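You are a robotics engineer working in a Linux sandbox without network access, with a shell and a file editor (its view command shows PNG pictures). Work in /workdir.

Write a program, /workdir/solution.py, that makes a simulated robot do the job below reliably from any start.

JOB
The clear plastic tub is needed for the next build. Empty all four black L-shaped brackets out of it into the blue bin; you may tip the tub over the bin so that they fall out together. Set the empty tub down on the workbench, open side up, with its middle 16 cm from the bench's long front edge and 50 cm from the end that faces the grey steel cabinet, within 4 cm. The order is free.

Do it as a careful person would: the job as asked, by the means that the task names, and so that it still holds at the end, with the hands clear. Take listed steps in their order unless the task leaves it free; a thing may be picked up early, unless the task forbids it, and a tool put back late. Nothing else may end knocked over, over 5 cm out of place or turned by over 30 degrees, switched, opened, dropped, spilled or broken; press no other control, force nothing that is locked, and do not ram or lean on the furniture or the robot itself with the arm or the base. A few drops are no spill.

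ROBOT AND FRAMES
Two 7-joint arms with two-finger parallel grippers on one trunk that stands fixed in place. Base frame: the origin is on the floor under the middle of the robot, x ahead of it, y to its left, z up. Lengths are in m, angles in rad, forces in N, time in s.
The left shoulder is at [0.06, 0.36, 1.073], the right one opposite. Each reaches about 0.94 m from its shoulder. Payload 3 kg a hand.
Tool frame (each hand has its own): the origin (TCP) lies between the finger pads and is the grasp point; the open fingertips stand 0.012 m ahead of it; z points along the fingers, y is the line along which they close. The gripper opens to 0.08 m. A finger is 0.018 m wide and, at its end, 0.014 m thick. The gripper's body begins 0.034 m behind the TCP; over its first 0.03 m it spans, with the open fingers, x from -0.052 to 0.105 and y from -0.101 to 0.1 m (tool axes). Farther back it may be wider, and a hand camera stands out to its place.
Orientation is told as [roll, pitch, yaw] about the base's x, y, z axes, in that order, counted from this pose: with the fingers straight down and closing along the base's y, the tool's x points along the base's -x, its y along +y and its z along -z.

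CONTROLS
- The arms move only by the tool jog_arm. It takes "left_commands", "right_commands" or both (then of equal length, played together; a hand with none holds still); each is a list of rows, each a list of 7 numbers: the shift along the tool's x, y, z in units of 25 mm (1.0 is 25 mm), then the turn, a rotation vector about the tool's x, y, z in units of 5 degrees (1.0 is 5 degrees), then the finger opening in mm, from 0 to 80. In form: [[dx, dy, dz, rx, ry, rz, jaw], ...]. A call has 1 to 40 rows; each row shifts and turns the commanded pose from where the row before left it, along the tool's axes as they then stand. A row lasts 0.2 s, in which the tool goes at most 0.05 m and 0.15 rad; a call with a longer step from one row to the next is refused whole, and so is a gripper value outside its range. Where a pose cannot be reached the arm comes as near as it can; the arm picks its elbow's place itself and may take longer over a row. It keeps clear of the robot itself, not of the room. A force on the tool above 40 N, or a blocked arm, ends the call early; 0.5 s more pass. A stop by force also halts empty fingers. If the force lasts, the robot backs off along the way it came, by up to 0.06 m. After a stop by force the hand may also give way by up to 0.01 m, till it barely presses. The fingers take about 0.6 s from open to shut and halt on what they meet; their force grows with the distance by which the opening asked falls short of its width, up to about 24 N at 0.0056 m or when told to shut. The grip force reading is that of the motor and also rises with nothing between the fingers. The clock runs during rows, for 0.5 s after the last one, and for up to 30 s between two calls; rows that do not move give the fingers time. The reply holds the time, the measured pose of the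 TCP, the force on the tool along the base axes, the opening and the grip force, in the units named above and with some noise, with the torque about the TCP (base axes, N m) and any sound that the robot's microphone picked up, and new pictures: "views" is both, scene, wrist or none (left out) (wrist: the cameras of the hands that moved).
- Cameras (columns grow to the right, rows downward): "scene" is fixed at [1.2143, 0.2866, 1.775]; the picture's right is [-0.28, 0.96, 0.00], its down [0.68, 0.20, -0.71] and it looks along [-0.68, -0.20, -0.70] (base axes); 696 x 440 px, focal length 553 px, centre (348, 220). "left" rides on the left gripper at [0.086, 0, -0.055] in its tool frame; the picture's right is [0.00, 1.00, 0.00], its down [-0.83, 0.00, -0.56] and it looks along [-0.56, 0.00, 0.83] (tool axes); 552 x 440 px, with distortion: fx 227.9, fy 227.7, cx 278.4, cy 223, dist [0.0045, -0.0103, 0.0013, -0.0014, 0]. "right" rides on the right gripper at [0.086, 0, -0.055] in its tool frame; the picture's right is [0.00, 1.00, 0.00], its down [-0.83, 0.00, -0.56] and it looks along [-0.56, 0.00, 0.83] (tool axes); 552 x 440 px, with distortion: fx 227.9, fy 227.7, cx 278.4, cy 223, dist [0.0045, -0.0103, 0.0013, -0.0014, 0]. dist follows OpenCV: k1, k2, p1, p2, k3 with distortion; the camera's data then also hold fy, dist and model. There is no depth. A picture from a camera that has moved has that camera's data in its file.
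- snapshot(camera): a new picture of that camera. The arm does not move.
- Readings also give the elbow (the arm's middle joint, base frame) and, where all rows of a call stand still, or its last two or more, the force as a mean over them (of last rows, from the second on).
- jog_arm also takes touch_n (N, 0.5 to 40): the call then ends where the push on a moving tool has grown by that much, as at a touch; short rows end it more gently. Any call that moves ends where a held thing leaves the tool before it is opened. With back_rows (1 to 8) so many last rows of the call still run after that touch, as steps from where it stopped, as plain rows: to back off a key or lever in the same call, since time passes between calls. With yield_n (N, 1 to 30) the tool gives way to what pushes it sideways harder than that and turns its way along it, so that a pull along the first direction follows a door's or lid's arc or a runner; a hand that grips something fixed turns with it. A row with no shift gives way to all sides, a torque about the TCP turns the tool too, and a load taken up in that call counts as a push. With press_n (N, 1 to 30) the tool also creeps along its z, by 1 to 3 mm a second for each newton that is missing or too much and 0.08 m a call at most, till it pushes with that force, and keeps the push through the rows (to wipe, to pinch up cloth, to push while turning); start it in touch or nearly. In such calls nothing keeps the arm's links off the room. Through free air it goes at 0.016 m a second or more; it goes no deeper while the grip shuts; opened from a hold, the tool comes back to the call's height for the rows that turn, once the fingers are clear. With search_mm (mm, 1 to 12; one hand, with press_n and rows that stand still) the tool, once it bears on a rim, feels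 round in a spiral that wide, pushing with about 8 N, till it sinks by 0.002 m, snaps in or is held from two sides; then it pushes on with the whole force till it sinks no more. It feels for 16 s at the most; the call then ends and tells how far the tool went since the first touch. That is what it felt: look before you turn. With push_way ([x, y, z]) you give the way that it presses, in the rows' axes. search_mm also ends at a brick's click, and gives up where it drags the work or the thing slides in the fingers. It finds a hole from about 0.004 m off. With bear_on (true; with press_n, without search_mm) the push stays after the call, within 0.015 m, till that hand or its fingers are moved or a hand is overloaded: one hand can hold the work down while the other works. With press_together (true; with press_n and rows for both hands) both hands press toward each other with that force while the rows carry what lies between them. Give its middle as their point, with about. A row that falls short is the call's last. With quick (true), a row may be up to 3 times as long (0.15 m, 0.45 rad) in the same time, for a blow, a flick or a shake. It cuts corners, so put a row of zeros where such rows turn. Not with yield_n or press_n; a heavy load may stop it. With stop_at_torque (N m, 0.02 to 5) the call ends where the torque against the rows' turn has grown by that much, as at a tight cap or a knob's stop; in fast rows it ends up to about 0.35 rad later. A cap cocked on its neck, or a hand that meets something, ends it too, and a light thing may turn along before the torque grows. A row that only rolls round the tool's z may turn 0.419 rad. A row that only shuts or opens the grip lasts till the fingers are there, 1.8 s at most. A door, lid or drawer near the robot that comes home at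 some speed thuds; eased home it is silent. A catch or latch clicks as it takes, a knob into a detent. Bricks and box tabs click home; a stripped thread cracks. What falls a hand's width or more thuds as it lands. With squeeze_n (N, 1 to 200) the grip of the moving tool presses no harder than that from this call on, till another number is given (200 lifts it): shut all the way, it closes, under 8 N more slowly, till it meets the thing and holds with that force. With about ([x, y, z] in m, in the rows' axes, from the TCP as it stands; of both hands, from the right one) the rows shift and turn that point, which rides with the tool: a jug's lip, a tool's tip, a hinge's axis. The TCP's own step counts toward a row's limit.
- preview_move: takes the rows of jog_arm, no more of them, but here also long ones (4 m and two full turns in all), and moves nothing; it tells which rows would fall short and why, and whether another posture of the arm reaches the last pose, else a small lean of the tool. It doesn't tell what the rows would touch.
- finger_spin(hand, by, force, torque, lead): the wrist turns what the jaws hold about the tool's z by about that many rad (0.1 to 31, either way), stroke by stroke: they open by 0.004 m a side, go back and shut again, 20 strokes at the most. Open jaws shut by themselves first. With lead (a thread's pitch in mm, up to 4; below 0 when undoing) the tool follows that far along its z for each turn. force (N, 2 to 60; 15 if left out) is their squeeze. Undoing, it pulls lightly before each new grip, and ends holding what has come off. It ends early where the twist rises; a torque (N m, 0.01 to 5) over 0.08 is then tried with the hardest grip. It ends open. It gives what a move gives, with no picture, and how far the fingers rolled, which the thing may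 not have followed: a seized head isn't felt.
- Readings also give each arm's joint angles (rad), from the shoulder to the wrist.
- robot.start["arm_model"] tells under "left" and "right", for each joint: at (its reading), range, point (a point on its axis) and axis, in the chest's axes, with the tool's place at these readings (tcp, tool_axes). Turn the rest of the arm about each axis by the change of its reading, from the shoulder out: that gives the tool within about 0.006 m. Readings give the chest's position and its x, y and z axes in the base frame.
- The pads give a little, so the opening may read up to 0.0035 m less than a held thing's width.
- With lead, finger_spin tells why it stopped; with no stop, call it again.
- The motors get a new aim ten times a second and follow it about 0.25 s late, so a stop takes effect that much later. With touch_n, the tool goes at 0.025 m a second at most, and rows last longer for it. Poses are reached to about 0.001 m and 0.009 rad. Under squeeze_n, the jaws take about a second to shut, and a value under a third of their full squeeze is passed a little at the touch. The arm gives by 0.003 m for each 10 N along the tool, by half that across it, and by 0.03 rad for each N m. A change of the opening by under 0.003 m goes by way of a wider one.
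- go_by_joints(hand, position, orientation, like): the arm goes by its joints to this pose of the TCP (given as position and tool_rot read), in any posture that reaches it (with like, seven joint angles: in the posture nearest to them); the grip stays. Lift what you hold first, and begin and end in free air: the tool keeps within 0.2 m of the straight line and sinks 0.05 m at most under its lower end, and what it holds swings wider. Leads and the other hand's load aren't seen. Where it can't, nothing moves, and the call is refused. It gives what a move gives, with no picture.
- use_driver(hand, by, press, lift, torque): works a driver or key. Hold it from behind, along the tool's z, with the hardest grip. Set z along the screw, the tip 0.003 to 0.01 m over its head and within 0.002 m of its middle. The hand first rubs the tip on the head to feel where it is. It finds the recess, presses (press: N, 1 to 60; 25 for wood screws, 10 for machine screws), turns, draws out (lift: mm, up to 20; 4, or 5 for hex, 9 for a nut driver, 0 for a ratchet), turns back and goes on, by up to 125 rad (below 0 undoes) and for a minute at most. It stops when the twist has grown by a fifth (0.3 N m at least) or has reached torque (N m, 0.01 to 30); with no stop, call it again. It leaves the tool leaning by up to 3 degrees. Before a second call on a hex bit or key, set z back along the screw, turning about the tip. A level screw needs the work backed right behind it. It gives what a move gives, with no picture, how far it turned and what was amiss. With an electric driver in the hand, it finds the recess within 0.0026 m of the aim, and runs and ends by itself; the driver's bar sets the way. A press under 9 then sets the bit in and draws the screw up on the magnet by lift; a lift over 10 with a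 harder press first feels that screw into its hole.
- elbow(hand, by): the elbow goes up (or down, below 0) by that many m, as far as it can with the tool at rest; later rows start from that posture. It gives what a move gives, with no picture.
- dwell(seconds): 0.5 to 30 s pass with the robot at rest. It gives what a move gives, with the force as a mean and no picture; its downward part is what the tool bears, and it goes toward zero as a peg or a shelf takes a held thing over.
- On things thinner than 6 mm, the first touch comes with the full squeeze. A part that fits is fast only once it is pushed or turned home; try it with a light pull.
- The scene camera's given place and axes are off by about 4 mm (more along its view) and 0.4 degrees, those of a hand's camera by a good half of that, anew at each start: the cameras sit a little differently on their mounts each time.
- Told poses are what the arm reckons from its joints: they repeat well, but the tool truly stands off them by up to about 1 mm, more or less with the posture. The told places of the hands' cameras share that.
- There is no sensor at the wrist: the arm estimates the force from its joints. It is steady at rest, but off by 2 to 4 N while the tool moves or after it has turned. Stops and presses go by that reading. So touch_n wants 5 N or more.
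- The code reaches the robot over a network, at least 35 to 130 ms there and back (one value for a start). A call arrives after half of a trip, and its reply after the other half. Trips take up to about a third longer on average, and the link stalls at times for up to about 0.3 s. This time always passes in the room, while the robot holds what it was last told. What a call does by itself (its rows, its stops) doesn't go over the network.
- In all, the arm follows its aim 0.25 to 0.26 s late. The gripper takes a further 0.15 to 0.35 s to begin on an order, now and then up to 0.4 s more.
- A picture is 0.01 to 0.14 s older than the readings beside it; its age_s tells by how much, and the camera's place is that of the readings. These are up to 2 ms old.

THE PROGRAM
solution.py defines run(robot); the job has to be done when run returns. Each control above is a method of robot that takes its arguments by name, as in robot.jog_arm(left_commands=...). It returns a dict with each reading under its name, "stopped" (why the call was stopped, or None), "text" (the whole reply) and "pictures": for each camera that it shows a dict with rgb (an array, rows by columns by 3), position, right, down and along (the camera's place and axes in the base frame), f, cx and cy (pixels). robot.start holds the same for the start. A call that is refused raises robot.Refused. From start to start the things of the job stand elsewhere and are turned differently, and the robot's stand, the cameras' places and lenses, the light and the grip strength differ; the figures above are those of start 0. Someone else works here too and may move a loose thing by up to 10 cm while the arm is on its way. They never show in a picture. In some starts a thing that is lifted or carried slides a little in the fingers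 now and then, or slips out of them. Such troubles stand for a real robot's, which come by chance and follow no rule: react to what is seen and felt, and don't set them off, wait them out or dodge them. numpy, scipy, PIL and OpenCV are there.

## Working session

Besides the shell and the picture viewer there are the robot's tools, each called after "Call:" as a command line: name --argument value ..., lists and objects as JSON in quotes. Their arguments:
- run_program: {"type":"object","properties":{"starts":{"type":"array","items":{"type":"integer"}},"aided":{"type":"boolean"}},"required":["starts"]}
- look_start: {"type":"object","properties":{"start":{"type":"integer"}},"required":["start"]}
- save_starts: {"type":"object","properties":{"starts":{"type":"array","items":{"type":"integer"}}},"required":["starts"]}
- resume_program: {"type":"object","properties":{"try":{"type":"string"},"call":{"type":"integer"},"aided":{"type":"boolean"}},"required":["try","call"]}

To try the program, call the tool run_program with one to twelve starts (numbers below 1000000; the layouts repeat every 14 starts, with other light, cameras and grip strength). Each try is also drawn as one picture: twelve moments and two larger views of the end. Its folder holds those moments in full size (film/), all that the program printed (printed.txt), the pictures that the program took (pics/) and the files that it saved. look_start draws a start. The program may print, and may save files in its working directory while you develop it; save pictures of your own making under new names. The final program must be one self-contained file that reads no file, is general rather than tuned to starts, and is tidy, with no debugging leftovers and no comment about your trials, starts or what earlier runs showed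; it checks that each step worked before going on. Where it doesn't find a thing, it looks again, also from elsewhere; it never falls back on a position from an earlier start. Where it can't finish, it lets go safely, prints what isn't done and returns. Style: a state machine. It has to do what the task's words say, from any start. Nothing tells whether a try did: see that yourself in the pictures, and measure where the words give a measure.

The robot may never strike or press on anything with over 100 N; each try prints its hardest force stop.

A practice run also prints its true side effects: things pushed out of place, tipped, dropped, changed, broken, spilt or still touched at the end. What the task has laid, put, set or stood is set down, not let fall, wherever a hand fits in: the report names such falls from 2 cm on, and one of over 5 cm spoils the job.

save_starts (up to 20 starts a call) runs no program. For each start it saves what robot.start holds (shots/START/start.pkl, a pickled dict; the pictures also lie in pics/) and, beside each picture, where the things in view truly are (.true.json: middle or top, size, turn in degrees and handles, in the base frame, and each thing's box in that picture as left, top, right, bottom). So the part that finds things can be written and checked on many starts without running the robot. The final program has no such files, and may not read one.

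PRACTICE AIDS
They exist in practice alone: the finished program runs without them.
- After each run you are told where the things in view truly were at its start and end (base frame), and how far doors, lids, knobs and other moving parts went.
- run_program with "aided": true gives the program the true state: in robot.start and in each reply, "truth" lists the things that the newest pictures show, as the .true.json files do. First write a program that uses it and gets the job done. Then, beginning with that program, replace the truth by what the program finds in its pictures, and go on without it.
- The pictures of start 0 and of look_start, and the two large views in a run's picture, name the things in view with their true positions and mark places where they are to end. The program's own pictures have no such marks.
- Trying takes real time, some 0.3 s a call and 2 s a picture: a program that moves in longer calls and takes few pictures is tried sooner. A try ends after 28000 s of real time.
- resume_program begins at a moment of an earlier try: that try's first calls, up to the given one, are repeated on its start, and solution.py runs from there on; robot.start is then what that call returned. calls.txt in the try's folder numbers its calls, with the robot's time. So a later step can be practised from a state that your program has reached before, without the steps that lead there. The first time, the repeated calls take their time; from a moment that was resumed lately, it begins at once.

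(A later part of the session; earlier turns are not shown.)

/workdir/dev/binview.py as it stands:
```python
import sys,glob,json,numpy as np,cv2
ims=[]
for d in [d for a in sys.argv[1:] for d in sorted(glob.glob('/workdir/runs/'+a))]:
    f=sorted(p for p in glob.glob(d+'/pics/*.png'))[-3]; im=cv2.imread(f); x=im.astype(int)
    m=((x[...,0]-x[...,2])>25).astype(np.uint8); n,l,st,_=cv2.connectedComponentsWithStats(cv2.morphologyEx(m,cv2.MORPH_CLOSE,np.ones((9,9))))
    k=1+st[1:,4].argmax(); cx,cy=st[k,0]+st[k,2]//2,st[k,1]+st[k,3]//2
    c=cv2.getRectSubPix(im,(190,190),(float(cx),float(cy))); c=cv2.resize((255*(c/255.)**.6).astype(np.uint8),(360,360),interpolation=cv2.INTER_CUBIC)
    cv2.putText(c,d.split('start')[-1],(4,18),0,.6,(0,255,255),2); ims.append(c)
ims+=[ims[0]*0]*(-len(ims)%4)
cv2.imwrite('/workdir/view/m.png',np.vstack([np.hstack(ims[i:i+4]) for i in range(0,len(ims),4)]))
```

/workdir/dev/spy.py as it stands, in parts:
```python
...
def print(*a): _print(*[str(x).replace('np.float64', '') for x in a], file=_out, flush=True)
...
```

View /workdir/view/m.png

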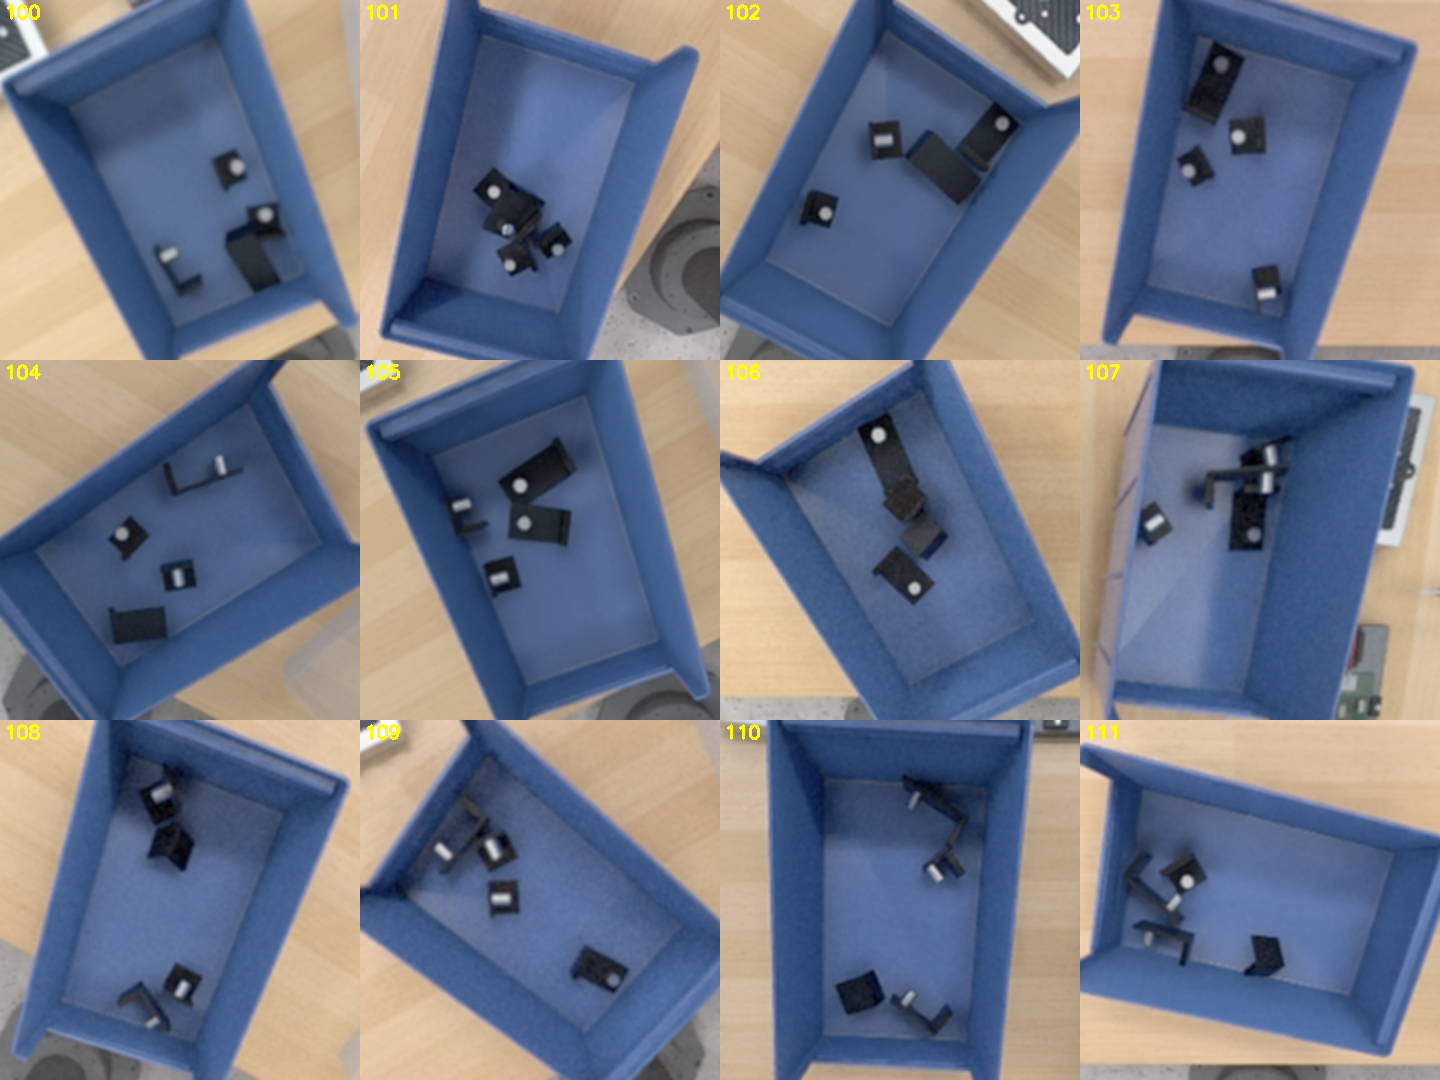

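Call:
run_program --starts '[112,113,114,115,116,117,118,119,120,121,122,123]'

```text
start 112: the program ran to its end; ended at 121 s after 65 calls; force stops 0; side effects: none; picture: runs/020_start112/film.png
truly, at the start (base frame, m): short camera bracket middle [0.692, 0.337, 0.917], turned -140.0 degrees; parts bin middle [0.713, 0.057, 0.962], turned 78.0 degrees; long camera bracket middle [0.631, 0.285, 0.917], turned -140.0 degrees; tiny camera bracket middle [0.665, 0.245, 0.917], turned -140.0 degrees; medium camera bracket middle [0.726, 0.297, 0.917], turned -140.0 degrees; clear parts tub middle [0.678, 0.292, 0.926], turned -140.0 degrees; workbench front strip top [0.69, 0.07, 0.9], turned -90.0 degrees
truly, at the end (base frame, m): short camera bracket middle [0.62, 0.037, 0.917], turned -18.0 degrees; parts bin middle [0.713, 0.057, 0.962], turned 78.0 degrees; long camera bracket middle [0.657, 0.071, 0.917], turned -95.0 degrees; tiny camera bracket middle [0.714, 0.021, 0.913], turned 32.0 degrees; clear parts tub middle [0.71, -0.266, 0.926], turned -105.0 degrees
truly, parts that move: bench scale tare button slides from 0 (shut) to 2 (open) mm: -0 at the start, -0 to -0 on the way, -0 at the end; shrink sleeve slides from -12 (shut) to 76 (open) mm: -0 at the start, -0 to -0 on the way, -0 at the end; outer jig screw turns from 0 (shut) to 612 (open) degrees: 0 at the start, 0 to 0 on the way, 0 at the end
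Done: the brackets are in the bin and the empty tub stands at its place.

start 113: the program ran to its end; ended at 96 s after 70 calls; force stops 0; side effects: none; picture: runs/020_start113/film.png
truly, at the start (base frame, m): short camera bracket middle [0.733, 0.275, 0.917], turned 19.0 degrees; parts bin middle [0.829, -0.018, 0.962], turned 2.0 degrees; long camera bracket middle [0.809, 0.301, 0.917], turned 19.0 degrees; tiny camera bracket middle [0.792, 0.35, 0.917], turned 19.0 degrees; medium camera bracket middle [0.716, 0.325, 0.917], turned 19.0 degrees; clear parts tub middle [0.763, 0.312, 0.926], turned 19.0 degrees; workbench front strip top [0.74, 0.07, 0.9], turned -90.0 degrees
truly, at the end (base frame, m): short camera bracket middle [0.733, 0.275, 0.917], turned 19.0 degrees; parts bin middle [0.829, -0.018, 0.962], turned 2.0 degrees; long camera bracket middle [0.809, 0.301, 0.917], turned 19.0 degrees; tiny camera bracket middle [0.792, 0.35, 0.917], turned 19.0 degrees; medium camera bracket middle [0.716, 0.325, 0.917], turned 19.0 degrees; clear parts tub middle [0.763, 0.312, 0.926], turned 19.0 degrees; workbench front strip top [0.74, 0.07, 0.9], turned -90.0 degrees
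truly, parts that move: bench scale tare button slides from 0 (shut) to 2 (open) mm: -0 at the start, -0 to -0 on the way, -0 at the end; shrink sleeve slides from -12 (shut) to 76 (open) mm: -0 at the start, -0 to -0 on the way, -0 at the end
Trouble: no hand reaches the tub
Trouble: no hand reaches the tub
Trouble: no hand reaches the tub
Trouble: no hand reaches the tub
Trouble: no hand reaches the tub
Trouble: no hand reaches the tub
Trouble: no hand reaches the tub
Trouble: no hand reaches the tub
Trouble: no hand reaches the tub
Trouble: no hand reaches the tub
Trouble: no hand reaches the tub
Not done: the tub is not emptied into the bin.
Not done: the tub does not stand at its place.

start 114: the program ran to its end; ended at 118 s after 64 calls; force stops 0; side effects: none; picture: runs/020_start114/film.png
truly, at the start (base frame, m): short camera bracket middle [0.669, 0.294, 0.917], turned -82.0 degrees; parts bin middle [0.686, -0.05, 0.962], turned -96.0 degrees; long camera bracket middle [0.681, 0.215, 0.917], turned -82.0 degrees; tiny camera bracket middle [0.733, 0.222, 0.917], turned -82.0 degrees; medium camera bracket middle [0.721, 0.301, 0.917], turned -82.0 degrees; clear parts tub middle [0.7, 0.258, 0.926], turned -82.0 degrees; workbench front strip top [0.64, 0.07, 0.9], turned -90.0 degrees
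truly, at the end (base frame, m): short camera bracket middle [0.59, -0.092, 0.917], turned 79.0 degrees; parts bin middle [0.686, -0.051, 0.962], turned -96.0 degrees; long camera bracket middle [0.649, -0.007, 0.919], turned 132.0 degrees; medium camera bracket middle [0.63, 0.002, 0.919], turned 141.0 degrees; clear parts tub middle [0.663, -0.271, 0.926], turned 135.0 degrees; workbench front strip top [0.64, 0.07, 0.9], turned -90.0 degrees
truly, parts that move: bench scale tare button slides from 0 (shut) to 2 (open) mm: -0 at the start, -0 to -0 on the way, -0 at the end; near jig screw turns from 0 (shut) to 612 (open) degrees: 0 at the start, 0 to 0 on the way, 0 at the end; shrink sleeve slides from -12 (shut) to 76 (open) mm: -0 at the start, -0 to -0 on the way, -0 at the end
Done: the brackets are in the bin and the empty tub stands at its place.

start 115: the program ran to its end; ended at 117 s after 63 calls; force stops 0; side effects: none; picture: runs/020_start115/film.png
truly, at the start (base frame, m): short camera bracket middle [0.608, 0.321, 0.917], turned -91.0 degrees; parts bin middle [0.634, -0.026, 0.962], turned 14.0 degrees; long camera bracket middle [0.608, 0.241, 0.917], turned -90.0 degrees; tiny camera bracket middle [0.66, 0.241, 0.917], turned -91.0 degrees; medium camera bracket middle [0.66, 0.321, 0.917], turned -90.0 degrees; clear parts tub middle [0.633, 0.281, 0.926], turned -90.0 degrees; workbench front strip top [0.64, 0.02, 0.9], turned -90.0 degrees
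truly, at the end (base frame, m): short camera bracket middle [0.581, 0.013, 0.919], turned 171.0 degrees; parts bin middle [0.634, -0.026, 0.962], turned 14.0 degrees; long camera bracket middle [0.584, 0.041, 0.931], turned -113.0 degrees; tiny camera bracket middle [0.628, -0.025, 0.913], turned -127.0 degrees; medium camera bracket middle [0.618, -0.098, 0.917], turned -28.0 degrees; clear parts tub middle [0.661, -0.321, 0.926], turned 180.0 degrees; workbench front strip top [0.64, 0.02, 0.9], turned -90.0 degrees
truly, parts that move: bench scale tare button slides from 0 (shut) to 2 (open) mm: -0 at the start, -0 to -0 on the way, -0 at the end; shrink sleeve slides from -12 (shut) to 76 (open) mm: -0 at the start, -0 to -0 on the way, -0 at the end
Done: the brackets are in the bin and the empty tub stands at its place.

start 116: the program ran to its end; ended at 123 s after 67 calls; force stops 0; side effects: none; picture: runs/020_start116/film.png
truly, at the start (base frame, m): short camera bracket middle [0.681, 0.244, 0.917], turned 99.0 degrees; parts bin middle [0.728, 0.074, 0.962], turned 90.0 degrees; long camera bracket middle [0.669, 0.323, 0.917], turned 99.0 degrees; tiny camera bracket middle [0.617, 0.315, 0.917], turned 99.0 degrees; medium camera bracket middle [0.629, 0.236, 0.917], turned 99.0 degrees; clear parts tub middle [0.65, 0.28, 0.926], turned 99.0 degrees; workbench front strip top [0.69, 0.07, 0.9], turned -90.0 degrees
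truly, at the end (base frame, m): parts bin middle [0.728, 0.073, 0.962], turned 90.0 degrees; long camera bracket middle [0.745, 0.03, 0.928], turned -140.0 degrees; tiny camera bracket middle [0.714, 0.115, 0.917], turned 162.0 degrees; medium camera bracket middle [0.723, 0.023, 0.919], turned 175.0 degrees; clear parts tub middle [0.706, -0.267, 0.926], turned -180.0 degrees; workbench front strip top [0.69, 0.07, 0.9], turned -90.0 degrees
truly, parts that move: bench scale tare button slides from 0 (shut) to 2 (open) mm: -0 at the start, -0 to -0 on the way, -0 at the end; shrink sleeve slides from -12 (shut) to 76 (open) mm: -0 at the start, -0 to -0 on the way, -0 at the end; outer jig screw turns from 0 (shut) to 612 (open) degrees: 0 at the start, 0 to 0 on the way, 0 at the end
Done: the brackets are in the bin and the empty tub stands at its place.

start 117: the program ran to its end; ended at 124 s after 65 calls; force stops 0; side effects: none; picture: runs/020_start117/film.png
truly, at the start (base frame, m): short camera bracket middle [0.609, 0.196, 0.917], turned 0.0 degrees; parts bin middle [0.708, 0.013, 0.962], turned -104.0 degrees; long camera bracket middle [0.689, 0.196, 0.917], turned 0.0 degrees; tiny camera bracket middle [0.689, 0.248, 0.917], turned 0.0 degrees; medium camera bracket middle [0.609, 0.248, 0.917], turned 0.0 degrees; clear parts tub middle [0.649, 0.221, 0.926], turned 0.0 degrees; workbench front strip top [0.69, 0.07, 0.9], turned -90.0 degrees
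truly, at the end (base frame, m): short camera bracket middle [0.676, 0.046, 0.917], turned -155.0 degrees; parts bin middle [0.708, 0.014, 0.962], turned -104.0 degrees; long camera bracket middle [0.754, 0.029, 0.917], turned -22.0 degrees; tiny camera bracket middle [0.706, 0.071, 0.919], turned 141.0 degrees; medium camera bracket middle [0.724, -0.035, 0.919], turned -24.0 degrees; clear parts tub middle [0.708, -0.272, 0.926], turned 0.0 degrees; workbench front strip top [0.69, 0.07, 0.9], turned -90.0 degrees
truly, parts that move: bench scale tare button slides from 0 (shut) to 2 (open) mm: -0 at the start, -0 to -0 on the way, -0 at the end; outer jig screw turns from 0 (shut) to 612 (open) degrees: 0 at the start, 0 to 0 on the way, 0 at the end; shrink sleeve slides from -12 (shut) to 76 (open) mm: -0 at the start, -0 to -0 on the way, -0 at the end
Done: the brackets are in the bin and the empty tub stands at its place.

start 118: the program ran to its end; ended at 82 s after 46 calls; force stops 0; side effects: none; picture: runs/020_start118/film.png
truly, at the start (base frame, m): short camera bracket middle [0.696, 0.298, 0.917], turned 2.0 degrees; parts bin middle [0.684, 0.015, 0.962], turned 63.0 degrees; long camera bracket middle [0.776, 0.3, 0.917], turned 2.0 degrees; tiny camera bracket middle [0.774, 0.352, 0.917], turned 2.0 degrees; medium camera bracket middle [0.694, 0.35, 0.917], turned 2.0 degrees; clear parts tub middle [0.735, 0.324, 0.926], turned 2.0 degrees; workbench front strip top [0.69, 0.12, 0.9], turned -90.0 degrees
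truly, at the end (base frame, m): short camera bracket middle [0.644, 0.053, 0.919], turned 155.0 degrees; parts bin middle [0.684, 0.015, 0.962], turned 63.0 degrees; long camera bracket middle [0.778, 0.008, 0.917], turned -110.0 degrees; medium camera bracket middle [0.667, 0.011, 0.917], turned 59.0 degrees; clear parts tub middle [0.698, -0.219, 0.926], turned -15.0 degrees; workbench front strip top [0.69, 0.12, 0.9], turned -90.0 degrees
truly, parts that move: bench scale tare button slides from 0 (shut) to 2 (open) mm: -0 at the start, -0 to -0 on the way, -0 at the end; near jig screw turns from 0 (shut) to 612 (open) degrees: 0 at the start, 0 to 0 on the way, 0 at the end; shrink sleeve slides from -12 (shut) to 76 (open) mm: -0 at the start, -0 to -0 on the way, -0 at the end
Done: the brackets are in the bin and the empty tub stands at its place.

start 119: the program ran to its end; ended at 128 s after 66 calls; force stops 0; side effects: none; picture: runs/020_start119/film.png
truly, at the start (base frame, m): short camera bracket middle [0.666, 0.307, 0.917], turned -54.0 degrees; parts bin middle [0.75, 0.01, 0.962], turned -100.0 degrees; long camera bracket middle [0.714, 0.243, 0.917], turned -54.0 degrees; tiny camera bracket middle [0.755, 0.274, 0.917], turned -54.0 degrees; medium camera bracket middle [0.708, 0.338, 0.917], turned -54.0 degrees; clear parts tub middle [0.71, 0.29, 0.926], turned -54.0 degrees; workbench front strip top [0.74, 0.12, 0.9], turned -90.0 degrees
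truly, at the end (base frame, m): parts bin middle [0.75, 0.01, 0.962], turned -100.0 degrees; clear parts tub middle [0.758, -0.224, 0.926], turned 0.0 degrees; workbench front strip top [0.74, 0.12, 0.9], turned -90.0 degrees
truly, parts that move: bench scale tare button slides from 0 (shut) to 2 (open) mm: -0 at the start, -0 to -0 on the way, -0 at the end; shrink sleeve slides from -12 (shut) to 76 (open) mm: -0 at the start, -0 to -0 on the way, -0 at the end
Done: the brackets are in the bin and the empty tub stands at its place.

start 120: the program ran to its end; ended at 119 s after 64 calls; force stops 0; side effects: none; picture: runs/020_start120/film.png
truly, at the start (base frame, m): short camera bracket middle [0.719, 0.304, 0.917], turned -148.0 degrees; parts bin middle [0.696, -0.007, 0.962], turned 119.0 degrees; long camera bracket middle [0.651, 0.262, 0.917], turned -148.0 degrees; tiny camera bracket middle [0.678, 0.218, 0.917], turned -148.0 degrees; medium camera bracket middle [0.746, 0.26, 0.917], turned -148.0 degrees; clear parts tub middle [0.698, 0.262, 0.926], turned -148.0 degrees; workbench front strip top [0.69, 0.07, 0.9], turned -90.0 degrees
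truly, at the end (base frame, m): parts bin middle [0.696, -0.007, 0.962], turned 119.0 degrees; long camera bracket middle [0.676, -0.019, 0.917], turned 148.0 degrees; tiny camera bracket middle [0.729, 0.067, 0.917], turned -133.0 degrees; clear parts tub middle [0.709, -0.273, 0.926], turned -105.0 degrees; workbench front strip top [0.69, 0.07, 0.9], turned -90.0 degrees
truly, parts that move: bench scale tare button slides from 0 (shut) to 2 (open) mm: -0 at the start, -0 to -0 on the way, -0 at the end; shrink sleeve slides from -12 (shut) to 76 (open) mm: -0 at the start, -0 to -0 on the way, -0 at the end; near jig screw turns from 0 (shut) to 612 (open) degrees: 0 at the start, 0 to 0 on the way, 0 at the end
Done: the brackets are in the bin and the empty tub stands at its place.

start 121: the program ran to its end; ended at 116 s after 64 calls; force stops 0; side effects: none; picture: runs/020_start121/film.png
truly, at the start (base frame, m): short camera bracket middle [0.825, 0.246, 0.917], turned 86.0 degrees; parts bin middle [0.824, -0.029, 0.962], turned -7.0 degrees; long camera bracket middle [0.831, 0.326, 0.917], turned 86.0 degrees; tiny camera bracket middle [0.779, 0.33, 0.917], turned 86.0 degrees; medium camera bracket middle [0.773, 0.25, 0.917], turned 86.0 degrees; clear parts tub middle [0.803, 0.288, 0.926], turned 86.0 degrees; workbench front strip top [0.74, 0.07, 0.9], turned -90.0 degrees
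truly, at the end (base frame, m): short camera bracket middle [0.852, -0.009, 0.919], turned 20.0 degrees; parts bin middle [0.824, -0.029, 0.962], turned -6.0 degrees; long camera bracket middle [0.808, 0.046, 0.934], turned 67.0 degrees; tiny camera bracket middle [0.843, 0.037, 0.917], turned -23.0 degrees; medium camera bracket middle [0.868, 0.038, 0.919], turned -95.0 degrees; clear parts tub middle [0.758, -0.269, 0.926], turned 150.0 degrees; workbench front strip top [0.74, 0.07, 0.9], turned -90.0 degrees
truly, parts that move: bench scale tare button slides from 0 (shut) to 2 (open) mm: -0 at the start, -0 to -0 on the way, -0 at the end; near jig screw turns from 0 (shut) to 612 (open) degrees: 0 at the start, 0 to 0 on the way, 0 at the end; shrink sleeve slides from -12 (shut) to 76 (open) mm: -0 at the start, -0 to -0 on the way, -0 at the end; hot air switch turns from 0 (shut) to 24 (open) degrees: -0 at the start, -0 to -0 on the way, -0 at the end
Done: the brackets are in the bin and the empty tub stands at its place.

start 122: the program ran to its end; ended at 123 s after 65 calls; force stops 0; side effects: none; picture: runs/020_start122/film.png
truly, at the start (base frame, m): short camera bracket middle [0.624, 0.292, 0.917], turned 38.0 degrees; parts bin middle [0.649, 0.014, 0.962], turned -78.0 degrees; long camera bracket middle [0.687, 0.341, 0.917], turned 38.0 degrees; tiny camera bracket middle [0.655, 0.382, 0.917], turned 38.0 degrees; medium camera bracket middle [0.592, 0.333, 0.917], turned 38.0 degrees; clear parts tub middle [0.64, 0.336, 0.926], turned 38.0 degrees; workbench front strip top [0.69, 0.07, 0.9], turned -90.0 degrees
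truly, at the end (base frame, m): short camera bracket middle [0.662, 0.063, 0.917], turned -12.0 degrees; parts bin middle [0.649, 0.014, 0.962], turned -78.0 degrees; long camera bracket middle [0.655, 0.009, 0.917], turned 2.0 degrees; tiny camera bracket middle [0.652, -0.01, 0.92], turned -88.0 degrees; clear parts tub middle [0.713, -0.262, 0.926], turned 0.0 degrees; workbench front strip top [0.69, 0.07, 0.9], turned -90.0 degrees
truly, parts that move: bench scale tare button slides from 0 (shut) to 2 (open) mm: -0 at the start, -0 to -0 on the way, -0 at the end; shrink sleeve slides from -12 (shut) to 76 (open) mm: -0 at the start, -0 to -0 on the way, -0 at the end; outer jig screw turns from 0 (shut) to 612 (open) degrees: 0 at the start, 0 to 0 on the way, 0 at the end
Done: the brackets are in the bin and the empty tub stands at its place.

start 123: the program ran to its end; ended at 112 s after 63 calls; force stops 0; side effects: none; picture: runs/020_start123/film.png
truly, at the start (base frame, m): short camera bracket middle [0.619, 0.169, 0.917], turned 15.0 degrees; parts bin middle [0.658, -0.03, 0.962], turned 111.0 degrees; long camera bracket middle [0.696, 0.189, 0.917], turned 15.0 degrees; tiny camera bracket middle [0.683, 0.239, 0.917], turned 15.0 degrees; medium camera bracket middle [0.606, 0.219, 0.917], turned 15.0 degrees; clear parts tub middle [0.651, 0.203, 0.926], turned 15.0 degrees; workbench front strip top [0.64, 0.07, 0.9], turned -90.0 degrees
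truly, at the end (base frame, m): short camera bracket middle [0.569, -0.046, 0.917], turned 23.0 degrees; parts bin middle [0.658, -0.03, 0.962], turned 111.0 degrees; long camera bracket middle [0.683, -0.01, 0.917], turned 81.0 degrees; tiny camera bracket middle [0.654, 0.015, 0.917], turned 98.0 degrees; medium camera bracket middle [0.593, -0.099, 0.919], turned -102.0 degrees; clear parts tub middle [0.659, -0.264, 0.926], turned 150.0 degrees; workbench front strip top [0.64, 0.07, 0.9], turned -90.0 degrees
truly, parts that move: bench scale tare button slides from 0 (shut) to 2 (open) mm: -0 at the start, -0 to -0 on the way, -0 at the end; near jig screw turns from 0 (shut) to 612 (open) degrees: 0 at the start, 0 to 0 on the way, 0 at the end; shrink sleeve slides from -12 (shut) to 76 (open) mm: -0 at the start, -0 to -0 on the way, -0 at the end
Done: the brackets are in the bin and the empty tub stands at its place.
```

```bash
cd /workdir/dev; python3 binview.py '020_*'; python3 -c "
from PIL import Image
im=Image.open('/workdir/runs/019_start110/film.png'); print(im.size); im.thumbnail((1400,1400)); im.save('/workdir/view/f.png')"
```

```text
(1280, 1000)
```

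View /workdir/view/m.png

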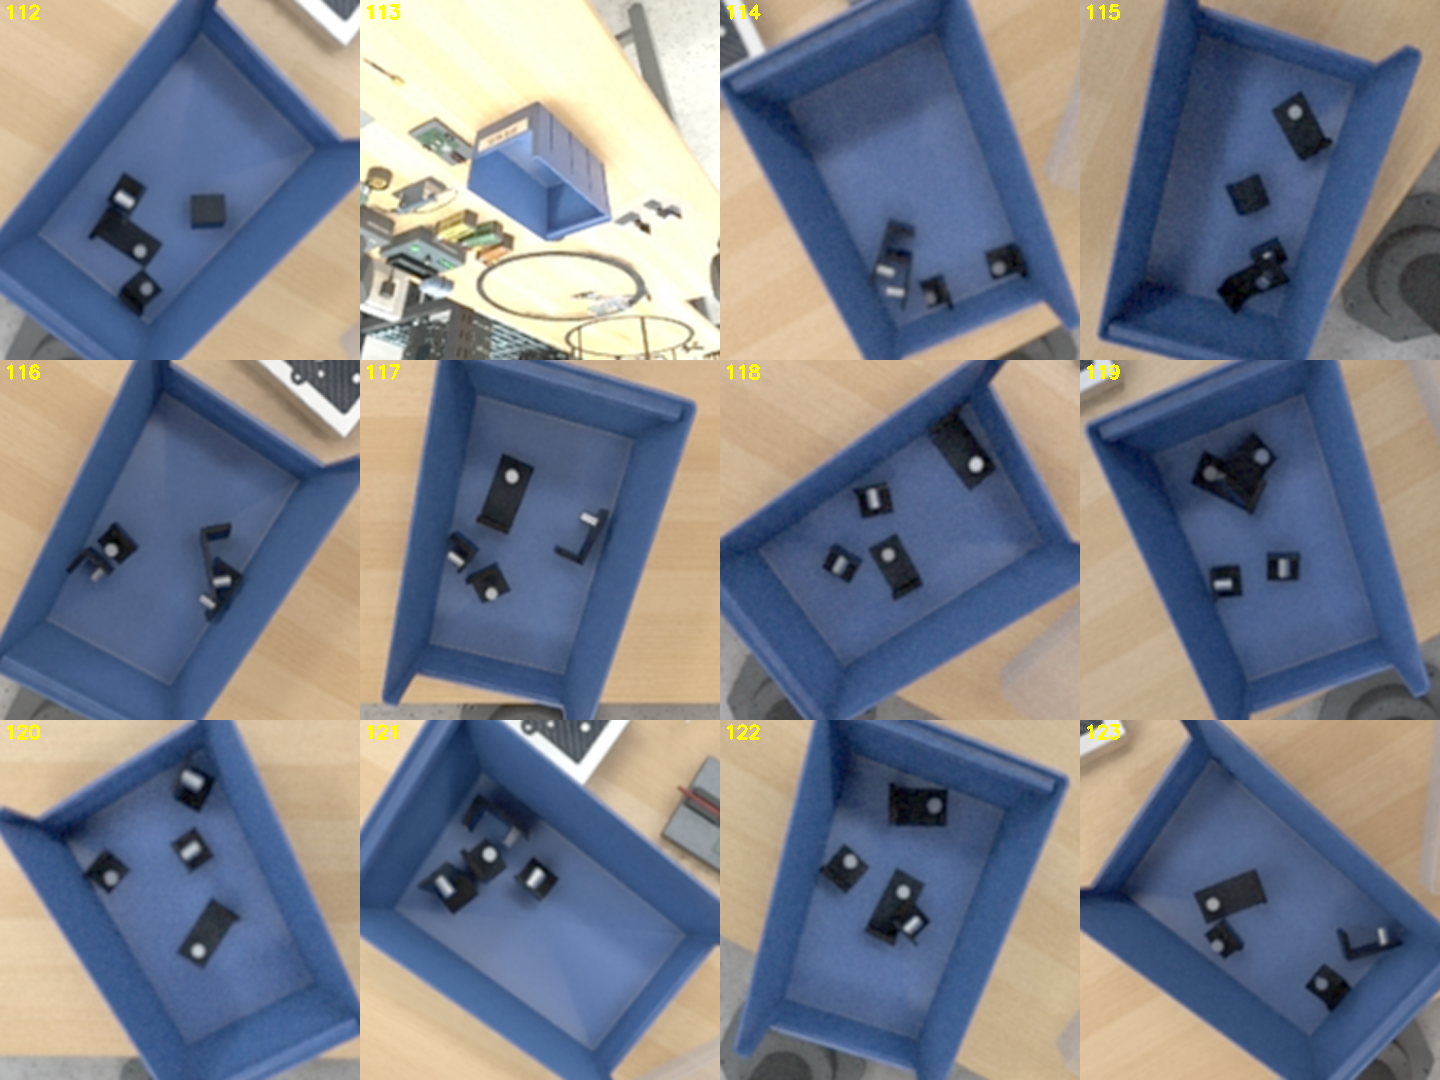

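View /workdir/view/f.png

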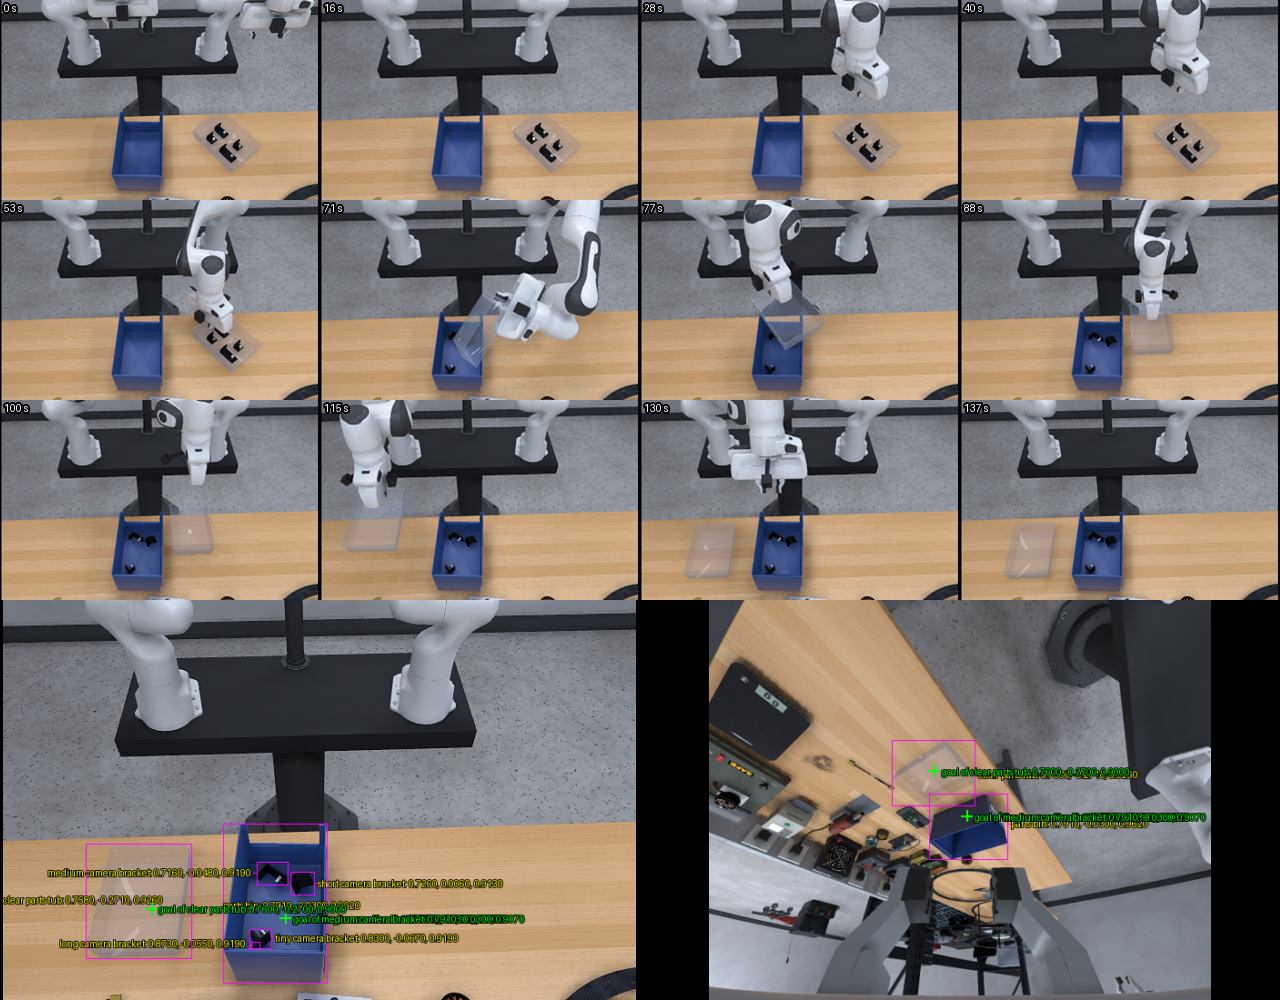

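```bash
cd /workdir; ls runs/020_start113 runs/020_start113/pics; cat runs/020_start113/printed.txt; cat runs/020_start113/calls.txt | head -50
```

```text
runs/020_start113:
calls.txt
film
film.png
pics
printed.txt
solution.py

runs/020_start113/pics:
000_left.json
000_left.png
000_right.json
000_right.png
000_scene.json
000_scene.png
005_right.json
005_right.png
008_right.json
008_right.png
013_left.json
013_left.png
014_right.json
014_right.png
019_right.json
019_right.png
020_left.json
020_left.png
027_left.json
027_left.png
028_right.json
028_right.png
033_left.json
033_left.png
034_right.json
034_right.png
039_left.json
039_left.png
040_right.json
040_right.png
045_left.json
045_left.png
046_right.json
046_right.png
051_left.json
051_left.png
052_right.json
052_right.png
057_left.json
057_left.png
058_right.json
058_right.png
063_left.json
063_left.png
064_right.json
064_right.png
069_left.json
069_left.png
070_right.json
070_right.png
075_left.json
075_left.png
076_right.json
076_right.png
081_left.json
081_left.png
082_right.json
082_right.png
Trouble: no hand reaches the tub
Trouble: no hand reaches the tub
Trouble: no hand reaches the tub
Trouble: no hand reaches the tub
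Trouble: no hand reaches the tub
Trouble: no hand reaches the tub
Trouble: no hand reaches the tub
Trouble: no hand reaches the tub
Trouble: no hand reaches the tub
Trouble: no hand reaches the tub
Trouble: no hand reaches the tub
Not done: the tub is not emptied into the bin.
Not done: the tub does not stand at its place.
1 3.8 s jog_arm
2 3.9 s preview_move
3 8.4 s jog_arm
4 8.5 s snapshot
5 8.8 s preview_move
6 11.3 s jog_arm
7 11.4 s snapshot
8 18.6 s jog_arm
9 18.7 s preview_move
10 23.3 s jog_arm
11 23.4 s snapshot
12 23.4 s snapshot
13 28.0 s jog_arm
14 28.1 s preview_move
15 32.7 s jog_arm
16 32.7 s snapshot
17 32.8 s snapshot
18 35.1 s jog_arm
19 39.0 s jog_arm
20 39.1 s preview_move
21 43.8 s jog_arm
22 43.8 s snapshot
23 43.9 s snapshot
24 46.2 s jog_arm
25 46.3 s preview_move
26 48.9 s jog_arm
27 48.9 s snapshot
28 49.0 s snapshot
29 51.3 s jog_arm
30 51.4 s preview_move
31 54.0 s jog_arm
32 54.1 s snapshot
33 54.2 s snapshot
34 56.4 s jog_arm
35 56.5 s preview_move
36 59.1 s jog_arm
37 59.2 s snapshot
38 59.3 s snapshot
39 61.5 s jog_arm
40 61.6 s preview_move
41 64.2 s jog_arm
42 64.2 s snapshot
43 64.3 s snapshot
44 66.7 s jog_arm
45 66.8 s preview_move
46 69.3 s jog_arm
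47 69.4 s snapshot
48 69.5 s snapshot
49 71.8 s jog_arm
50 71.9 s preview_move
```

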